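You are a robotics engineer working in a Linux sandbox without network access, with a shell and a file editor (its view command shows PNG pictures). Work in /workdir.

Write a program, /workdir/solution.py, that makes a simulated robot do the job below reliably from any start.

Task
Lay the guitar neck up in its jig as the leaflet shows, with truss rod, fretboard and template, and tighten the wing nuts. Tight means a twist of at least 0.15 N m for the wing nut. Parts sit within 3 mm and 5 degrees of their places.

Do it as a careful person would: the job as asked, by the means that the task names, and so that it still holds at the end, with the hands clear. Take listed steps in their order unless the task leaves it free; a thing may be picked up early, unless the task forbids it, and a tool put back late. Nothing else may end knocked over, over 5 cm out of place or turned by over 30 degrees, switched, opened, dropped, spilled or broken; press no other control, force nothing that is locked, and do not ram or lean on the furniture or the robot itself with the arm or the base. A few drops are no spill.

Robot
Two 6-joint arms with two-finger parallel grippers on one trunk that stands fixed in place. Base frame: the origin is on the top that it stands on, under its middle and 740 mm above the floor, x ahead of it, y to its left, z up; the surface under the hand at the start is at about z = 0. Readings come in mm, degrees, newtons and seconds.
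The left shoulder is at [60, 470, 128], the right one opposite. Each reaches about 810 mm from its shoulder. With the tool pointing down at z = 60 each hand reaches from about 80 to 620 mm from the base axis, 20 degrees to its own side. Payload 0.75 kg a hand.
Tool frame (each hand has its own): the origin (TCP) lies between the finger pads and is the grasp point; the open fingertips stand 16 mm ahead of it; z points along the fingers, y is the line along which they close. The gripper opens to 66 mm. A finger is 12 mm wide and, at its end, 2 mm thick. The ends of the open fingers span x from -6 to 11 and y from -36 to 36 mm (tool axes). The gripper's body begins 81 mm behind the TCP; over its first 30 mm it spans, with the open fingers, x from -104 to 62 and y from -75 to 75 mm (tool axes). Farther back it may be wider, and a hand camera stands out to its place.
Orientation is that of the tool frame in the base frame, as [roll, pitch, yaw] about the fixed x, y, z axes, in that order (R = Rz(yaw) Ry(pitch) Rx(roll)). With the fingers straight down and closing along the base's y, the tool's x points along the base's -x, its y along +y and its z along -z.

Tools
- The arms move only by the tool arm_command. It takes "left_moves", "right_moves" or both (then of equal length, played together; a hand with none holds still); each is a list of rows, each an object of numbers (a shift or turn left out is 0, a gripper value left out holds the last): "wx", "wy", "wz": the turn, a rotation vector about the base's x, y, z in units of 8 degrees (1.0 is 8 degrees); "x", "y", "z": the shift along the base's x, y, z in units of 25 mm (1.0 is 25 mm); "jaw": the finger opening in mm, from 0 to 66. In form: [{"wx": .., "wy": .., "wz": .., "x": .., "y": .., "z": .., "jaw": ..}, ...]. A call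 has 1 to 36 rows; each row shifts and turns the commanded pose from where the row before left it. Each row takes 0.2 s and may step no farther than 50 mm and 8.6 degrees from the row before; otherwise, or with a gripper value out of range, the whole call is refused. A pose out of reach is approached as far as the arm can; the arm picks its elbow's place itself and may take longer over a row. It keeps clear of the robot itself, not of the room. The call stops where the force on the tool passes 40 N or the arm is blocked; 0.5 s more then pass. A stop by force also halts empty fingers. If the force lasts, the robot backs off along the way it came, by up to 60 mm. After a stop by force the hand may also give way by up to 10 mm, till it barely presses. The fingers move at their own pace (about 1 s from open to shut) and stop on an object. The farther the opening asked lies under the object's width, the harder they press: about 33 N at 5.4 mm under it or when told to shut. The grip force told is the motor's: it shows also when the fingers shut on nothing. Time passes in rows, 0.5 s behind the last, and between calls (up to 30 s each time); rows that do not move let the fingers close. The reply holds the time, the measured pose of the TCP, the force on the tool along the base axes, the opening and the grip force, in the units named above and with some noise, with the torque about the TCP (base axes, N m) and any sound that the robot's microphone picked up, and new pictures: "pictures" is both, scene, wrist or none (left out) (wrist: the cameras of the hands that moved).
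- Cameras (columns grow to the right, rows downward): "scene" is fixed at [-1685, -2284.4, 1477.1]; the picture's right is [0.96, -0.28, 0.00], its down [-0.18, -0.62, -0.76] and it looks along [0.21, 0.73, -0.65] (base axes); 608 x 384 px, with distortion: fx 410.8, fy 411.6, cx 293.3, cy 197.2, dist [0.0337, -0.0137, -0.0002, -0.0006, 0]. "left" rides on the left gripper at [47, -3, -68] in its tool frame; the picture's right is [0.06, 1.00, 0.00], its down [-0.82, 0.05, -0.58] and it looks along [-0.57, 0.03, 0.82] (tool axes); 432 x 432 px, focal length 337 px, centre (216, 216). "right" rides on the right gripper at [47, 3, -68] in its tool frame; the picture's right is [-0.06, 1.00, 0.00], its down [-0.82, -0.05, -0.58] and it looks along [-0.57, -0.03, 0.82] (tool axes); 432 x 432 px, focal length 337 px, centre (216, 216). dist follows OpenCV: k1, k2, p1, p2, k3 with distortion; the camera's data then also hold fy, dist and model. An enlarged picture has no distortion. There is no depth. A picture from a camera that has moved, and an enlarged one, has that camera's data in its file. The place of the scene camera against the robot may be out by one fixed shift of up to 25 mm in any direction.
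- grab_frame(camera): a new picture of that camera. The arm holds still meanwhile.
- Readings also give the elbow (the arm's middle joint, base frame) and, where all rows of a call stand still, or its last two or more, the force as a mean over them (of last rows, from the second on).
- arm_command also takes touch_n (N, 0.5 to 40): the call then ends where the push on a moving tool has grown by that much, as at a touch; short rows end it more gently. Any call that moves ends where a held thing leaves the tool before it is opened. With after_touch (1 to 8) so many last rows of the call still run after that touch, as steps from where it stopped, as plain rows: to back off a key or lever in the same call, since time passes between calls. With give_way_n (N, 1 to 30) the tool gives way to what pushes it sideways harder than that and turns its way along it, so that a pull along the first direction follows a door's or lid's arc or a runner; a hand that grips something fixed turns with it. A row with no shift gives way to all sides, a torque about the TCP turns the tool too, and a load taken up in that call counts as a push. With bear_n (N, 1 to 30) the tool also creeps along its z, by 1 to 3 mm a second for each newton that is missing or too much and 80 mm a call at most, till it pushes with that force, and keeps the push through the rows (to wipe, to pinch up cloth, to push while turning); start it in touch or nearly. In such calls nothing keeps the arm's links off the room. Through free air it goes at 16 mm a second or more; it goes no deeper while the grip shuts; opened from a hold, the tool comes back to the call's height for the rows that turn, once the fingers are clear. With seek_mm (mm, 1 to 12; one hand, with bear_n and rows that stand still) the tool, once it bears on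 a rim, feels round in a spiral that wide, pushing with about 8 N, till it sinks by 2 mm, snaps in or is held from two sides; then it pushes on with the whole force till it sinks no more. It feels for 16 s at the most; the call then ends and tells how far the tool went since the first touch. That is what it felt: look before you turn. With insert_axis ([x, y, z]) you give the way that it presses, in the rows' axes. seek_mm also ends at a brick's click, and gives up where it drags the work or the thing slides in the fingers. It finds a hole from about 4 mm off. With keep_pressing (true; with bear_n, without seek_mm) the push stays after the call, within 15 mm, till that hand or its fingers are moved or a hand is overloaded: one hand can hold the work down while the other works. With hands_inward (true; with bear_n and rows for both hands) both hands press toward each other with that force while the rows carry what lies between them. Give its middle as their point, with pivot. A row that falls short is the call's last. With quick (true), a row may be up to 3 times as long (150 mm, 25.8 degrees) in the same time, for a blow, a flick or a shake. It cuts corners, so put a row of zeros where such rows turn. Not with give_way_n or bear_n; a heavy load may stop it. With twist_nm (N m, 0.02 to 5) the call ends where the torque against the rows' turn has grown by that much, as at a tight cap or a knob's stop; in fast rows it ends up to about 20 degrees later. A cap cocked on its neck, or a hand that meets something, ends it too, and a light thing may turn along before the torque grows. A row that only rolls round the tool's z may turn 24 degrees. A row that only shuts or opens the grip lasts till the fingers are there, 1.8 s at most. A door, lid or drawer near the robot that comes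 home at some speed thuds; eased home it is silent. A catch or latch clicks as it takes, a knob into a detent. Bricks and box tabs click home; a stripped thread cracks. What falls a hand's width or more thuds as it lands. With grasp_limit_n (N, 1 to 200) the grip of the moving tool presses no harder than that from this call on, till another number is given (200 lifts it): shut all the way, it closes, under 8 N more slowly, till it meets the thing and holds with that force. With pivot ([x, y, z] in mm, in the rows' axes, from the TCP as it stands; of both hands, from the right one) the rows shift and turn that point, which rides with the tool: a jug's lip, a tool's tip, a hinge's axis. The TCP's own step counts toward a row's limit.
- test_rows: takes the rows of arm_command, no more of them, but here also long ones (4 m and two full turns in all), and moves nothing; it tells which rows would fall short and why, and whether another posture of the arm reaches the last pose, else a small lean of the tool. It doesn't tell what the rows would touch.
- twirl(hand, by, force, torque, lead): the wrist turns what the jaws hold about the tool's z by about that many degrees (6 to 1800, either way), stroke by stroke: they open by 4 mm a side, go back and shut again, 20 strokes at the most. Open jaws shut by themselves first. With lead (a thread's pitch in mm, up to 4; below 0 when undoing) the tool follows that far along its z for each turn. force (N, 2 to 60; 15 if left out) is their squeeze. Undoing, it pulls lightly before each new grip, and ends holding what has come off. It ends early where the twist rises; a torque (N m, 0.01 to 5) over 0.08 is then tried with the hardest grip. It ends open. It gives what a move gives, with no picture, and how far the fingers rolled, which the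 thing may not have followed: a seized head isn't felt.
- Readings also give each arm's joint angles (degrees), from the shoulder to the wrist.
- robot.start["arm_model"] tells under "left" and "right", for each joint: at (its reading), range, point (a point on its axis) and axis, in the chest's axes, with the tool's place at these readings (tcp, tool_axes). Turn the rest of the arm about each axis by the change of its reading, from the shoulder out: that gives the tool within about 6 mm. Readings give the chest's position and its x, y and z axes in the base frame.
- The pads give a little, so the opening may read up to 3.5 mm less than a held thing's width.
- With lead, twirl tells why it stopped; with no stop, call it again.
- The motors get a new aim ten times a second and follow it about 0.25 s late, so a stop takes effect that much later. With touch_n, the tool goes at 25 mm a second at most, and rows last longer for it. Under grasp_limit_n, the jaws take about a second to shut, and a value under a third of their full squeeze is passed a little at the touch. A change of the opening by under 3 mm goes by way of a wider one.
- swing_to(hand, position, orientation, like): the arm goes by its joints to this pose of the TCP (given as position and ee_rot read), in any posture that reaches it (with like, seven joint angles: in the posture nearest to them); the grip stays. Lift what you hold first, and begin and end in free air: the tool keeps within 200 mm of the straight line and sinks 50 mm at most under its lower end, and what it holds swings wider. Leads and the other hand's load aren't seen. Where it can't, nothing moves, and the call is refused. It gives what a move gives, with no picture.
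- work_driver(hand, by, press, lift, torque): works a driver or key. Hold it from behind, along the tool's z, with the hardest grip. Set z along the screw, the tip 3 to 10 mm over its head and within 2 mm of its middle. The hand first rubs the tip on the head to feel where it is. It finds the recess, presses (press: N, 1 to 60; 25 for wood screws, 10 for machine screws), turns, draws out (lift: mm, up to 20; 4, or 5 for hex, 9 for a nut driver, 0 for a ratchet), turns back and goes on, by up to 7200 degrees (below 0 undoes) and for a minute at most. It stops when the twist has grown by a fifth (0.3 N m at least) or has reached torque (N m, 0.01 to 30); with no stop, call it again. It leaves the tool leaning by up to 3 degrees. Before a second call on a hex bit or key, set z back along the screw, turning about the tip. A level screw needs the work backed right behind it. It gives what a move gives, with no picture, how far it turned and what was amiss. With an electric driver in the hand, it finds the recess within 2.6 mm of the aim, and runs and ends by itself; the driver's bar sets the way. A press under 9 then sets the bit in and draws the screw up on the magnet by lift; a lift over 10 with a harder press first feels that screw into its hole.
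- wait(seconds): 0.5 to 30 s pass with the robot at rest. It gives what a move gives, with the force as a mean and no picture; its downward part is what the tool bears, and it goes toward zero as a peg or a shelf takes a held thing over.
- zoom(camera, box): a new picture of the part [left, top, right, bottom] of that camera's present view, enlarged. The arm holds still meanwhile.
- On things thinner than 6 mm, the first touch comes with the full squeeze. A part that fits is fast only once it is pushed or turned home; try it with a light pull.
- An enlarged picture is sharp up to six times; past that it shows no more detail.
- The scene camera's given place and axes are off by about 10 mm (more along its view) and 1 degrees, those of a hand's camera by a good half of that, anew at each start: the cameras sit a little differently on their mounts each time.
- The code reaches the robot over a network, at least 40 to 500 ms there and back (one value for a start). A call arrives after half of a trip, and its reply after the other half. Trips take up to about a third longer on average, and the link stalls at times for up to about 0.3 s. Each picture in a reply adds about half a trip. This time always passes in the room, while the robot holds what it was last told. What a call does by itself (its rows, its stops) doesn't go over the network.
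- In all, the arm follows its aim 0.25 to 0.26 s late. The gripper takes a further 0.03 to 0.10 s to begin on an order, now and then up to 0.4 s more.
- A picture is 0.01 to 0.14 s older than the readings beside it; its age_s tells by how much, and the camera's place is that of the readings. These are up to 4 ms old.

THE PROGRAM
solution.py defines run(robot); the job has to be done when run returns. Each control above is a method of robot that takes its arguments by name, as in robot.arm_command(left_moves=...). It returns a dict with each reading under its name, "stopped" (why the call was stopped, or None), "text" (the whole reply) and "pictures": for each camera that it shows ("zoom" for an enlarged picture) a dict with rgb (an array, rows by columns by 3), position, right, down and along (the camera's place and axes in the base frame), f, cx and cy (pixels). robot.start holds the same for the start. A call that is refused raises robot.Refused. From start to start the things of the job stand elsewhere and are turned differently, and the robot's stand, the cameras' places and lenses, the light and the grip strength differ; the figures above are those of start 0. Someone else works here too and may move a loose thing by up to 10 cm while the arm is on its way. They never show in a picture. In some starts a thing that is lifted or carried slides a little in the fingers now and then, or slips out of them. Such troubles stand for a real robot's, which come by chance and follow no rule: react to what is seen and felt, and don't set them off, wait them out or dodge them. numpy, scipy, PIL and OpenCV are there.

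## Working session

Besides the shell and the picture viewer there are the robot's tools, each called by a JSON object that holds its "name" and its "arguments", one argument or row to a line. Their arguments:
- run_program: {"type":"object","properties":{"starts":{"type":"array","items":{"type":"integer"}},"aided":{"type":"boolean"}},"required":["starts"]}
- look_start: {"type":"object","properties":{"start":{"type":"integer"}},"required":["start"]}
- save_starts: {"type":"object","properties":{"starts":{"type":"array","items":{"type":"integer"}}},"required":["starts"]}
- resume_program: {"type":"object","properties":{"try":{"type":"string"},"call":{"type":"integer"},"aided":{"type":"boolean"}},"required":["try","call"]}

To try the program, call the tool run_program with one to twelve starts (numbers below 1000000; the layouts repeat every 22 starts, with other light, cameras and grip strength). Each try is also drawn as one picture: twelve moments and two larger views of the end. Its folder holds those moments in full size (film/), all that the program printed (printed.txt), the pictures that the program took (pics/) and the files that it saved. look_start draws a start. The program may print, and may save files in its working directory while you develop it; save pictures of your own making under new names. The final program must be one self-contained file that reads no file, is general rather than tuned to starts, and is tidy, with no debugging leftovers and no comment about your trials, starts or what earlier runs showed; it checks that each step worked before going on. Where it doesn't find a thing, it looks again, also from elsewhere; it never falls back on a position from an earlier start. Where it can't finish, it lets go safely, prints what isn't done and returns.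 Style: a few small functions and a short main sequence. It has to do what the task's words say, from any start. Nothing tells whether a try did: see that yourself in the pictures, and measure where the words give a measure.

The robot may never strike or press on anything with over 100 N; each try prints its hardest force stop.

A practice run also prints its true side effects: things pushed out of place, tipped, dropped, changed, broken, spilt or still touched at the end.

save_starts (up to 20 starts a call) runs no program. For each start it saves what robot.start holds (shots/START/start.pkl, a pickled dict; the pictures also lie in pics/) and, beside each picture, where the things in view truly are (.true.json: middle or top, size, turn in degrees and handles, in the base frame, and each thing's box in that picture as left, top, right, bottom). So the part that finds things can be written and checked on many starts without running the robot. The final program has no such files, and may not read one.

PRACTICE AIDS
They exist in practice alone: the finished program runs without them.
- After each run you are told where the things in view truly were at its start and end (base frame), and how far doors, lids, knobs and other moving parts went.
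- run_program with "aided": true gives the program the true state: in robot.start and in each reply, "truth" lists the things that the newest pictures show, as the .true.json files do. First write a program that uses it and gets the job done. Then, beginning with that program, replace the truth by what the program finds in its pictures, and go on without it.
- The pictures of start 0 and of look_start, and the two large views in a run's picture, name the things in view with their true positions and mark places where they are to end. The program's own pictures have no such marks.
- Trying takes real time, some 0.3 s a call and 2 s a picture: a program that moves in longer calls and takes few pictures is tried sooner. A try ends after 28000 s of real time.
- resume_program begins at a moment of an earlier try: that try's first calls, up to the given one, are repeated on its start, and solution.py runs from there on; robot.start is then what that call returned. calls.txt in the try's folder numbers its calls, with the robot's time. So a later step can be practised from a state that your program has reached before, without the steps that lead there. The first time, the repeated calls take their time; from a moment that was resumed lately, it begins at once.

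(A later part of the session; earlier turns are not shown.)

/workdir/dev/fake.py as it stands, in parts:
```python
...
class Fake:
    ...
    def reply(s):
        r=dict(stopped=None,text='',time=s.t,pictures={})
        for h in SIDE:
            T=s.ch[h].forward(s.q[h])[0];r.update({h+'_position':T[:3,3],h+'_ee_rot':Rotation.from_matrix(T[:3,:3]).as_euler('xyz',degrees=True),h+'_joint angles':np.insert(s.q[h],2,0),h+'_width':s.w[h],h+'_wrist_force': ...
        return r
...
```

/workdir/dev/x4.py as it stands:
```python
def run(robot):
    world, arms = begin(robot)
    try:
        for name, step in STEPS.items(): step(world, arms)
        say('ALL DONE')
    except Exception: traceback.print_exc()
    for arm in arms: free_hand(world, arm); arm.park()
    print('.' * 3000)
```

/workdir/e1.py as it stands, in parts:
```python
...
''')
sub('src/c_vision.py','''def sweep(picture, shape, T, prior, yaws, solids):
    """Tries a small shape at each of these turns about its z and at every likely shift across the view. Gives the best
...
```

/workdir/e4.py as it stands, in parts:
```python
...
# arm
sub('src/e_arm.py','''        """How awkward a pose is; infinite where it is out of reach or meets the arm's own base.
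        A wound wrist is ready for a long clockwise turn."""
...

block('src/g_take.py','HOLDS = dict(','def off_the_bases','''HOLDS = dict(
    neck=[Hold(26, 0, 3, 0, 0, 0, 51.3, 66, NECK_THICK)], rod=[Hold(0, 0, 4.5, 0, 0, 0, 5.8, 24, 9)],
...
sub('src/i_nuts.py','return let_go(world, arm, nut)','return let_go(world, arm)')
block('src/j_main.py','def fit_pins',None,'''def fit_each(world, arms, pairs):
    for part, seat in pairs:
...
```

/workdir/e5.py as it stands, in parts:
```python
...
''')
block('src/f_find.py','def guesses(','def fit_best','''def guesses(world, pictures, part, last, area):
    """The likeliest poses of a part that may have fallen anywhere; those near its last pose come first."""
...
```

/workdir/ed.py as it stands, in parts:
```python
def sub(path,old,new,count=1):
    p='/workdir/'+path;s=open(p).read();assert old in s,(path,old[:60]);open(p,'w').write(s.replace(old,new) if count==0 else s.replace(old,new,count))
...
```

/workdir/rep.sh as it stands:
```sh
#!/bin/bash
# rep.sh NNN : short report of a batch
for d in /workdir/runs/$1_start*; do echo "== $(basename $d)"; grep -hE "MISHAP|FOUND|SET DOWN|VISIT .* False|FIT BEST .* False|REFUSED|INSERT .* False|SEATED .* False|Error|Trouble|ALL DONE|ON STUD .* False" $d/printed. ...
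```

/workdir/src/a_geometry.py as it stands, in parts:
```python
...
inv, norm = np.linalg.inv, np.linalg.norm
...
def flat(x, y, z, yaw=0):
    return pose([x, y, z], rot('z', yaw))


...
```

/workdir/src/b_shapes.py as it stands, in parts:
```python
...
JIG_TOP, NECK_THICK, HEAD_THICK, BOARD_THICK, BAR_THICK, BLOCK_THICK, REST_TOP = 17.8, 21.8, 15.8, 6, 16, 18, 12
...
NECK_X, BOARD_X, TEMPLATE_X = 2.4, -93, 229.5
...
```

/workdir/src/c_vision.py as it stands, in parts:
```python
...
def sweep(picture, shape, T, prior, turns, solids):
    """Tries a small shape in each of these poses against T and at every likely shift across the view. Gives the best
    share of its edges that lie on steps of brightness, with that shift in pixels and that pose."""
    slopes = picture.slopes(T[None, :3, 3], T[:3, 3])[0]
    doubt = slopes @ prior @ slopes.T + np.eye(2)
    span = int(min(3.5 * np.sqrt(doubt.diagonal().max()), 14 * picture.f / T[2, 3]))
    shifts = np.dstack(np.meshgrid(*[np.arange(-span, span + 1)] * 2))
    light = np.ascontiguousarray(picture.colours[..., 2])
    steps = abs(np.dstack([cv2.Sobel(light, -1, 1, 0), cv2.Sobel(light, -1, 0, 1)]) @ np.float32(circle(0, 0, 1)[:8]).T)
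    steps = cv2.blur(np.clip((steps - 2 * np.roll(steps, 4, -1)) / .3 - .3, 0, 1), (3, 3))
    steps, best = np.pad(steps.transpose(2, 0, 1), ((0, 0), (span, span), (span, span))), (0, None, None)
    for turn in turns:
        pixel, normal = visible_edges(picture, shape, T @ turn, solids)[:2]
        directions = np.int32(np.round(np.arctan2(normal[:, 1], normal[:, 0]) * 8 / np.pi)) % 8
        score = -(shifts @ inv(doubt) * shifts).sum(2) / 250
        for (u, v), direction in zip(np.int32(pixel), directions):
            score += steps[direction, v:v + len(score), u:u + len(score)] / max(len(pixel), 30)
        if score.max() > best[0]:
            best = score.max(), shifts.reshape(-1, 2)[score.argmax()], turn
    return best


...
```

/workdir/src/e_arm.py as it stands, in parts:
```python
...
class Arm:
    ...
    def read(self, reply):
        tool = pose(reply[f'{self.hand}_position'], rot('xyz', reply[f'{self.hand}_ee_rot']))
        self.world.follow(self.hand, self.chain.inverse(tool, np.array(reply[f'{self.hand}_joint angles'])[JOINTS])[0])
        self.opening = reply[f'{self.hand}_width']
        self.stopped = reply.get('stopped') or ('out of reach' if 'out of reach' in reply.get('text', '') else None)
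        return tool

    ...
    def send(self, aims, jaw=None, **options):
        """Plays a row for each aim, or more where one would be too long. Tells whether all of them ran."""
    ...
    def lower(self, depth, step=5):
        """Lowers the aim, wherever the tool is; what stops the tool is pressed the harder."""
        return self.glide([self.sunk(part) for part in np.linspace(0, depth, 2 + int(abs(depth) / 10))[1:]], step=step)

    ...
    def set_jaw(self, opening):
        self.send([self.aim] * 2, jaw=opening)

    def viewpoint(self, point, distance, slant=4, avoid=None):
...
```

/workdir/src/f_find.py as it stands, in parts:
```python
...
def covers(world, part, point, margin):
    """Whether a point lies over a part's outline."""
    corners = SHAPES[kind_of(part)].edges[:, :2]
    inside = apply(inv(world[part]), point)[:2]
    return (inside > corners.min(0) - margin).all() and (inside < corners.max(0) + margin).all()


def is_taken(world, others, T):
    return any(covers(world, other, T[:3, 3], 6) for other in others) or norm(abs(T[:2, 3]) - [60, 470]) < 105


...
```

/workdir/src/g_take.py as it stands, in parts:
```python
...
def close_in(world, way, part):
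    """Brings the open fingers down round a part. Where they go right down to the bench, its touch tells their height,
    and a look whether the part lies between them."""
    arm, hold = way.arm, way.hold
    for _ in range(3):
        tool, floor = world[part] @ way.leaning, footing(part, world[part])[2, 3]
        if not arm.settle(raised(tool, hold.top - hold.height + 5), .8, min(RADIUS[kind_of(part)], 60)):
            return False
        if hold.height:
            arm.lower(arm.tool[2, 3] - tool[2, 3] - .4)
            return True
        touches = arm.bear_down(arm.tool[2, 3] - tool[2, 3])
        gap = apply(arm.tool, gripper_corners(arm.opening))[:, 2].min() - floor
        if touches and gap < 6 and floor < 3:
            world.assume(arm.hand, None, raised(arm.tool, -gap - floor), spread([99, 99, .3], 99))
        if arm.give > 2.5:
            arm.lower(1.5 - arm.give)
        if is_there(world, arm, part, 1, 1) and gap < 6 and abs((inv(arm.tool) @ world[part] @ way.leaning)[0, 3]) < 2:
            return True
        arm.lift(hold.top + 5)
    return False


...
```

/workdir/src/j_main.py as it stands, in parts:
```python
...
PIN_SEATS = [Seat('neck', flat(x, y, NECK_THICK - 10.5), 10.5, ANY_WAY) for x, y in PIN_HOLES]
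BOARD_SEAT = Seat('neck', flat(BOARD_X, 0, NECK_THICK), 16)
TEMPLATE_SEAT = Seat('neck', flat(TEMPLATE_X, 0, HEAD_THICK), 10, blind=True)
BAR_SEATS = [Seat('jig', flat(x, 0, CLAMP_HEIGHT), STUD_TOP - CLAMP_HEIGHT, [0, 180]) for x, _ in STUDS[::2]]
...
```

```bash
cd /workdir && python3 - <<'E'
from ed import *
sub('src/c_vision.py',"/ max(len(pixel), 30)","/ max(len(pixel), 50)")
sub('src/e_arm.py',"""        self.opening = reply[f'{self.hand}_width']
""","""        self.opening, self.push = reply[f'{self.hand}_width'], reply[f'{self.hand}_wrist_force'][2]
""")
sub('src/e_arm.py',"""        self.send([self.aim] * 2, jaw=opening)
""","""        \"\"\"A stop by force halts the fingers too; then they are told once more.\"\"\"
        return self.send([self.aim] * 2, jaw=opening) or self.send([self.aim] * 2, jaw=opening)
""")
sub('src/g_take.py',"""        if arm.give > 2.5:
            arm.lower(1.5 - arm.give)
""","""        if arm.give > 2.5 or arm.push > 18:
            arm.lower(1.5 * (arm.push < 18) - arm.give)
""")
sub('src/f_find.py',"""    return any(covers(world, other, T[:3, 3], 6) for other in others) or norm(abs(T[:2, 3]) - [60, 470]) < 105
""","""    on_robot = norm(T[:2, 3]) < 55 or norm(abs(T[:2, 3]) - [60, 470]) < 105
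    return on_robot or any(covers(world, other, T[:3, 3], 6) for other in others)
""")
sub('src/j_main.py',"flat(BOARD_X, 0, NECK_THICK), 16)","flat(BOARD_X, 0, NECK_THICK), 16, near=5)")
sub('src/j_main.py',"HEAD_THICK), 10, blind=True)","HEAD_THICK), 10, near=4, blind=True)")
E
./build.sh && OMP_NUM_THREADS=1 python3 dev/fake.py 0 | tail -3; ./build.sh dev/dbg.py dev/x4.py; sed -i "s/    print('.' \* 3000)/    print('.' * 1500)/" dev/x4.py; cat dev/x4.py | tail -2
```

```text
1873 solution.py
2011 solution.py
    for arm in arms: free_hand(world, arm); arm.park()
    print('.' * 1500)
```

{"name": "run_program", "arguments": {
  "starts": [0,2,3,5,6,7,8,10],
  "aided": true
}}

```text
start 0: the program ran to its end; ended at 1306 s after 731 calls; force stops 0; side effects: none; picture: runs/026_start0/film.png
truly, at the start (base frame, mm): routed neck blank middle [237.0, 136.0, 13.0], turned -89.0 degrees; truss rod middle [473.0, 351.0, 17.0], turned -90.0 degrees; locating pin middle [358.0, -274.0, 22.0], turned 111.0 degrees; locating pin middle [399.0, -258.0, 22.0], turned 111.0 degrees; drilled fretboard middle [536.0, 351.0, 15.0], turned -90.0 degrees; peghead template middle [486.0, -149.0, 15.0], turned -90.0 degrees; clamp bar middle [626.0, -204.0, 8.0], turned 58.0 degrees; clamp bar middle [515.0, 47.0, 8.0], turned -86.0 degrees; pin block middle [378.0, -266.0, 9.0], turned -69.0 degrees; template rest middle [487.0, -148.0, 6.0], turned -90.0 degrees; fretboard rest middle [511.0, 351.0, 6.0], turned -90.0 degrees; leaflet middle [695.0, 136.0, 133.0], turned -91.0 degrees
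truly, at the end (base frame, mm): routed neck blank middle [368.0, 163.0, 31.0], turned -90.0 degrees; drilled fretboard middle [368.0, 255.0, 43.0], turned -90.0 degrees; peghead template middle [366.0, -67.0, 37.0], turned -90.0 degrees; clamp bar middle [367.0, 170.0, 54.0], turned -90.0 degrees; clamp bar middle [369.0, 369.0, 54.0], turned -90.0 degrees; wing nut middle [414.0, 370.0, 71.0], turned 74.0 degrees; wing nut middle [322.0, 370.0, 71.0], turned 53.0 degrees; wing nut middle [322.0, 170.0, 71.0], turned 65.0 degrees; pin block middle [378.0, -267.0, 9.0], turned -69.0 degrees; string pack middle [318.0, -610.0, 9.0], turned -93.0 degrees; fretboard rest middle [511.0, 351.0, 6.0], turned -90.0 degrees; upper cross brace middle [368.0, 705.0, 8.0], turned 0.0 degrees; template rest middle [486.0, -148.0, 6.0], turned -90.0 degrees; leaflet middle [507.0, -720.0, 133.0], turned -90.0 degrees; lower cross brace middle [368.0, 755.0, 8.0], turned 0.0 degrees
.....................................................................................................................................................................................................................................................................................................................................................................................................................................................................................................................................................................................................................................................................................................................................................................................................................................................................................................................................................................................................................................................................................................................................................................................................................................................................................................................................................................................................................................................................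..............................................................................................................................................................................................................................................................................................................................................................................................................................................................................................................................................................................................................................................................................................................................................................................................................................................................................................................................................................................................................................................................................................................................

start 2: the program ran to its end; ended at 1257 s after 660 calls; force stops 0; side effects: none; picture: runs/026_start2/film.png
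truly, at the start (base frame, mm): routed neck blank middle [227.0, -75.0, 13.0], turned -87.0 degrees; truss rod middle [459.0, 142.0, 17.0], turned -90.0 degrees; locating pin middle [388.0, -433.0, 22.0], turned 91.0 degrees; drilled fretboard middle [522.0, 142.0, 15.0], turned -90.0 degrees; peghead template middle [495.0, -343.0, 15.0], turned -87.0 degrees; clamp bar middle [514.0, -152.0, 8.0], turned -87.0 degrees; clamp bar middle [553.0, -213.0, 8.0], turned 102.0 degrees; fretboard rest middle [497.0, 142.0, 6.0], turned -90.0 degrees; pin block middle [366.0, -433.0, 9.0], turned -89.0 degrees; leaflet middle [698.0, 73.0, 133.0], turned -89.0 degrees; upper cross brace middle [368.0, 505.0, 8.0], turned 0.0 degrees
truly, at the end (base frame, mm): routed neck blank middle [368.0, -37.0, 31.0], turned -90.0 degrees; drilled fretboard middle [368.0, 57.0, 43.0], turned -90.0 degrees; peghead template middle [368.0, -267.0, 37.0], turned -90.0 degrees; clamp bar middle [367.0, 170.0, 54.0], turned 90.0 degrees; clamp bar middle [368.0, -29.0, 54.0], turned 90.0 degrees; wing nut middle [414.0, -30.0, 71.0], turned 144.0 degrees; wing nut middle [322.0, -30.0, 71.0], turned -29.0 degrees; pin block middle [367.0, -433.0, 9.0], turned -89.0 degrees; upper cross brace middle [368.0, 505.0, 8.0], turned 0.0 degrees; template rest middle [496.0, -342.0, 6.0], turned -87.0 degrees; fretboard rest middle [497.0, 142.0, 6.0], turned -90.0 degrees
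................................................................................................................................................................................................................................................................................................................................................................................................................................................................................................................................................................................................................................................................................................................................................................................................................................................................................................................................................................................................................................................................................................................................................................................................................................................................................................................................................................................................................................................................................................................................................................................................................................................................................................................................................................................................................................................................................................................................................................................................................................................................................................................................................................................................................................................................................................................................................................................................................................................................................................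...................................................................................................

start 3: the program ran to its end; ended at 1060 s after 539 calls; force stops 0; side effects: none; picture: runs/026_start3/film.png
truly, at the start (base frame, mm): routed neck blank middle [174.0, -31.0, 13.0], turned -95.0 degrees; truss rod middle [474.0, 230.0, 17.0], turned -93.0 degrees; drilled fretboard middle [537.0, 226.0, 15.0], turned -93.0 degrees; peghead template middle [554.0, -281.0, 15.0], turned -76.0 degrees; clamp bar middle [510.0, -55.0, 8.0], turned -93.0 degrees; clamp bar middle [514.0, -125.0, 8.0], turned 78.0 degrees; pin block middle [320.0, -359.0, 9.0], turned -87.0 degrees; fretboard rest middle [512.0, 227.0, 6.0], turned -93.0 degrees; leaflet middle [692.0, 72.0, 133.0], turned -90.0 degrees
truly, at the end (base frame, mm): routed neck blank middle [368.0, 63.0, 31.0], turned -90.0 degrees; locating pin middle [354.0, -20.0, 43.0], turned -42.0 degrees; drilled fretboard middle [368.0, 156.0, 43.0], turned -90.0 degrees; peghead template middle [367.0, -167.0, 37.0], turned -90.0 degrees; clamp bar middle [367.0, 270.0, 54.0], turned -90.0 degrees; clamp bar middle [367.0, 69.0, 54.0], turned 90.0 degrees; wing nut middle [179.0, 489.0, 9.0], turned -89.0 degrees; wing nut middle [322.0, 270.0, 71.0], turned -14.0 degrees; wing nut middle [56.0, 372.0, 9.0], turned -100.0 degrees; pin block middle [323.0, -359.0, 9.0], turned -87.0 degrees; upper cross brace middle [368.0, 605.0, 8.0], turned 0.0 degrees; lower cross brace middle [368.0, 655.0, 8.0], turned 0.0 degrees; fretboard rest middle [512.0, 227.0, 6.0], turned -93.0 degrees; template rest middle [555.0, -280.0, 6.0], turned -76.0 degrees; string pack middle [318.0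, -710.0, 9.0], turned -93.0 degrees
...........................................................................................................................................................................................................................................................................................................................................................................................................................................................................................................................................................................................................................................................................................................................................................................................................................................................................................................................................................................................................................................................................................................................................................................................................................................................................................................................................................................................................................................................................................................................................................................................................................................................................................................................................................................................................................................................................................................................................................................................................................................................................................................................................................................................................................................................................................................................................................................................................................................................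........................................................................................................................................

start 5: the program ran to its end; ended at 409 s after 192 calls; force stops 0; side effects: none; picture: runs/026_start5/film.png
truly, at the start (base frame, mm): routed neck blank middle [192.0, -41.0, 13.0], turned -77.0 degrees; truss rod middle [467.0, 241.0, 17.0], turned -88.0 degrees; drilled fretboard middle [530.0, 243.0, 15.0], turned -88.0 degrees; peghead template middle [550.0, -289.0, 15.0], turned -105.0 degrees; clamp bar middle [504.0, -66.0, 8.0], turned -89.0 degrees; clamp bar middle [511.0, -127.0, 8.0], turned -99.0 degrees; fretboard rest middle [505.0, 242.0, 6.0], turned -88.0 degrees; pin block middle [390.0, -351.0, 9.0], turned -84.0 degrees; template rest middle [551.0, -288.0, 6.0], turned -105.0 degrees; leaflet middle [696.0, 55.0, 133.0], turned -88.0 degrees
truly, at the end (base frame, mm): routed neck blank middle [368.0, 62.0, 31.0], turned -90.0 degrees; truss rod middle [466.0, 241.0, 15.0], turned -88.0 degrees; locating pin middle [368.0, -353.0, 22.0], turned 96.0 degrees; locating pin middle [412.0, -349.0, 22.0], turned 96.0 degrees; drilled fretboard middle [530.0, 243.0, 15.0], turned -88.0 degrees; peghead template middle [550.0, -289.0, 15.0], turned -105.0 degrees; clamp bar middle [504.0, -66.0, 8.0], turned -89.0 degrees; clamp bar middle [511.0, -127.0, 8.0], turned -99.0 degrees; pin block middle [390.0, -351.0, 9.0], turned -84.0 degrees; upper cross brace middle [368.0, 605.0, 8.0], turned 0.0 degrees; lower cross brace middle [368.0, 655.0, 8.0], turned 0.0 degrees; fretboard rest middle [505.0, 242.0, 6.0], turned -88.0 degrees; template rest middle [551.0, -288.0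, 6.0], turned -105.0 degrees; string pack middle [318.0, -710.0, 9.0], turned -93.0 degrees
...................................................................................................................................................................................................................................................................................................................................................................................................................................................................................................................................................................................................................................................................................................................................................................................................................................................................................................................................................................................................................................................................................................................................................................................................................................................................................................................................................................................................................................................................................................................................................................................................................................................................................................................................................................................................................................................................................................................................................................................................................................................................................................................................................................................................................................................................................................................................................................................................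................................................................................................................................................................................................

start 6: the program ran to its end; ended at 398 s after 189 calls; force stops 0; side effects: none; picture: runs/026_start6/film.png
truly, at the start (base frame, mm): routed neck blank middle [182.0, -6.0, 13.0], turned -97.0 degrees; truss rod middle [455.0, 321.0, 17.0], turned -89.0 degrees; locating pin middle [373.0, -242.0, 22.0], turned 115.0 degrees; drilled fretboard middle [518.0, 322.0, 15.0], turned -89.0 degrees; peghead template middle [498.0, -146.0, 15.0], turned -114.0 degrees; clamp bar middle [505.0, 34.0, 8.0], turned -94.0 degrees; clamp bar middle [520.0, -16.0, 8.0], turned -84.0 degrees; template rest middle [499.0, -145.0, 6.0], turned -114.0 degrees; pin block middle [353.0, -252.0, 9.0], turned -65.0 degrees; fretboard rest middle [493.0, 322.0, 6.0], turned -89.0 degrees; leaflet middle [699.0, 166.0, 133.0], turned -90.0 degrees
truly, at the end (base frame, mm): routed neck blank middle [368.0, 162.0, 31.0], turned -90.0 degrees; truss rod middle [368.0, 255.0, 34.0], turned -90.0 degrees; locating pin middle [333.0, -261.0, 22.0], turned 115.0 degrees; drilled fretboard middle [518.0, 322.0, 15.0], turned -89.0 degrees; peghead template middle [498.0, -146.0, 15.0], turned -114.0 degrees; clamp bar middle [505.0, 34.0, 8.0], turned -94.0 degrees; wing nut middle [270.0, 619.0, 9.0], turned -120.0 degrees; pin block middle [353.0, -252.0, 9.0], turned -65.0 degrees; string pack middle [318.0, -610.0, 9.0], turned -93.0 degrees; fretboard rest middle [493.0, 322.0, 6.0], turned -89.0 degrees; upper cross brace middle [368.0, 705.0, 8.0], turned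 0.0 degrees; leaflet middle [507.0, -720.0, 133.0], turned -90.0 degrees; lower cross brace middle [368.0, 755.0, 8.0], turned 0.0 degrees
....................................................................................................................................................................................................................................................................................................................................................................................................................................................................................................................................................................................................................................................................................................................................................................................................................................................................................................................................................................................................................................................................................................................................................................................................................................................................................................................................................................................................................................................................................................................................................................................................................................................................................................................................................................................................................................................................................................................................................................................................................................................................................................................................................................................................................................................................................................................................................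...............................................................................................................................................................................................................................................

start 7: the program ran to its end; ended at 1239 s after 682 calls; force stops 0; side effects: none; picture: runs/026_start7/film.png
truly, at the start (base frame, mm): routed neck blank middle [215.0, 145.0, 13.0], turned -93.0 degrees; truss rod middle [468.0, 236.0, 17.0], turned -88.0 degrees; drilled fretboard middle [531.0, 238.0, 15.0], turned -88.0 degrees; peghead template middle [560.0, -280.0, 15.0], turned -69.0 degrees; clamp bar middle [517.0, -70.0, 8.0], turned -87.0 degrees; clamp bar middle [510.0, -116.0, 8.0], turned -89.0 degrees; fretboard rest middle [506.0, 237.0, 6.0], turned -88.0 degrees; pin block middle [233.0, -302.0, 9.0], turned -115.0 degrees; leaflet middle [691.0, 51.0, 133.0], turned -91.0 degrees; upper cross brace middle [368.0, 605.0, 8.0], turned 0.0 degrees; lower cross brace middle [368.0, 655.0, 8.0], turned 0.0 degrees
truly, at the end (base frame, mm): routed neck blank middle [368.0, 62.0, 31.0], turned -90.0 degrees; drilled fretboard middle [368.0, 154.0, 43.0], turned -90.0 degrees; peghead template middle [366.0, -169.0, 37.0], turned -90.0 degrees; clamp bar middle [367.0, 269.0, 54.0], turned 90.0 degrees; clamp bar middle [367.0, 69.0, 54.0], turned -90.0 degrees; wing nut middle [414.0, 270.0, 71.0], turned -125.0 degrees; wing nut middle [322.0, 70.0, 71.0], turned 130.0 degrees; pin block middle [235.0, -299.0, 9.0], turned -115.0 degrees; fretboard rest middle [506.0, 237.0, 6.0], turned -88.0 degrees; string pack middle [318.0, -710.0, 9.0], turned -93.0 degrees; template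 rest middle [560.0, -279.0, 6.0], turned -69.0 degrees
........................................................................................................................................................................................................................................................................................................................................................................................................................................................................................................................................................................................................................................................................................................................................................................................................................................................................................................................................................................................................................................................................................................................................................................................................................................................................................................................................................................................................................................................................................................................................................................................................................................................................................................................................................................................................................................................................................................................................................................................................................................................................................................................................................................................................................................................................................................................................................................................................................................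...........................................................................................................................................................

start 8: the program ran to its end; ended at 1467 s after 749 calls; force stops 0; side effects: none; picture: runs/026_start8/film.png
truly, at the start (base frame, mm): routed neck blank middle [171.0, -18.0, 13.0], turned 94.0 degrees; truss rod middle [461.0, 125.0, 17.0], turned -88.0 degrees; drilled fretboard middle [524.0, 127.0, 15.0], turned -88.0 degrees; peghead template middle [568.0, -348.0, 15.0], turned -106.0 degrees; clamp bar middle [508.0, -162.0, 8.0], turned -93.0 degrees; clamp bar middle [513.0, -215.0, 8.0], turned -90.0 degrees; fretboard rest middle [499.0, 126.0, 6.0], turned -88.0 degrees; leaflet middle [697.0, -8.0, 133.0], turned -91.0 degrees; pin block middle [334.0, -463.0, 9.0], turned -80.0 degrees
truly, at the end (base frame, mm): routed neck blank middle [368.0, -38.0, 31.0], turned -90.0 degrees; locating pin middle [384.0, 264.0, 43.0], turned -93.0 degrees; drilled fretboard middle [368.0, 54.0, 43.0], turned -90.0 degrees; peghead template middle [366.0, -269.0, 37.0], turned -90.0 degrees; clamp bar middle [367.0, 169.0, 54.0], turned 90.0 degrees; clamp bar middle [367.0, -31.0, 54.0], turned -90.0 degrees; wing nut middle [414.0, 170.0, 71.0], turned -157.0 degrees; wing nut middle [322.0, -30.0, 71.0], turned 162.0 degrees; wing nut middle [322.0, 170.0, 71.0], turned -137.0 degrees; pin block middle [337.0, -462.0, 9.0], turned -80.0 degrees; upper cross brace middle [368.0, 505.0, 8.0], turned 0.0 degrees; lower cross brace middle [368.0, 555.0, 8.0], turned 0.0 degrees; straight brace middle [518.0, 520.0, 8.0], turned -90.0 degrees; template rest middle [569.0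, -347.0, 6.0], turned -106.0 degrees; fretboard rest middle [499.0, 126.0, 6.0], turned -88.0 degrees
.........................................................................................................................................................................................................................................................................................................................................................................................................................................................................................................................................................................................................................................................................................................................................................................................................................................................................................................................................................................................................................................................................................................................................................................................................................................................................................................................................................................................................................................................................................................................................................................................................................................................................................................................................................................................................................................................................................................................................................................................................................................................................................................................................................................................................................................................................................................................................................................................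..........................................................................................................................................................................................................

start 10: the program ran to its end; ended at 1368 s after 779 calls; force stops 1, the hardest at 40 N; side effects: none; picture: runs/026_start10/film.png
truly, at the start (base frame, mm): routed neck blank middle [236.0, -42.0, 13.0], turned -91.0 degrees; truss rod middle [465.0, 126.0, 17.0], turned -85.0 degrees; drilled fretboard middle [528.0, 130.0, 15.0], turned -85.0 degrees; peghead template middle [493.0, -363.0, 15.0], turned -89.0 degrees; clamp bar middle [495.0, -181.0, 8.0], turned -130.0 degrees; clamp bar middle [611.0, -349.0, 8.0], turned 174.0 degrees; template rest middle [494.0, -362.0, 6.0], turned -89.0 degrees; fretboard rest middle [503.0, 128.0, 6.0], turned -85.0 degrees; pin block middle [298.0, -468.0, 9.0], turned -73.0 degrees; leaflet middle [692.0, -30.0, 133.0], turned -90.0 degrees
truly, at the end (base frame, mm): routed neck blank middle [369.0, -37.0, 31.0], turned -90.0 degrees; drilled fretboard middle [368.0, 56.0, 43.0], turned -90.0 degrees; peghead template middle [368.0, -267.0, 37.0], turned -90.0 degrees; clamp bar middle [367.0, 169.0, 54.0], turned -90.0 degrees; clamp bar middle [369.0, -29.0, 54.0], turned -90.0 degrees; wing nut middle [322.0, -30.0, 71.0], turned -32.0 degrees; pin block middle [300.0, -467.0, 9.0], turned -73.0 degrees; upper cross brace middle [368.0, 505.0, 8.0], turned 0.0 degrees; lower cross brace middle [368.0, 555.0, 8.0], turned 0.0 degrees; template rest middle [494.0, -362.0, 6.0], turned -89.0 degrees; straight brace middle [518.0, 520.0, 8.0], turned -90.0 degrees; fretboard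 rest middle [503.0, 128.0, 6.0], turned -86.0 degrees
.........................................................................................................................................................................................................................................................................................................................................................................................................................................................................................................................................................................................................................................................................................................................................................................................................................................................................................................................................................................................................................................................................................................................................................................................................................................................................................................................................................................................................................................................................................................................................................................................................................................................................................................................................................................................................................................................................................................................................................................................................................................................................................................................................................................................................................................................................................................................................................................................................................................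..........................................................................................................................................................
```

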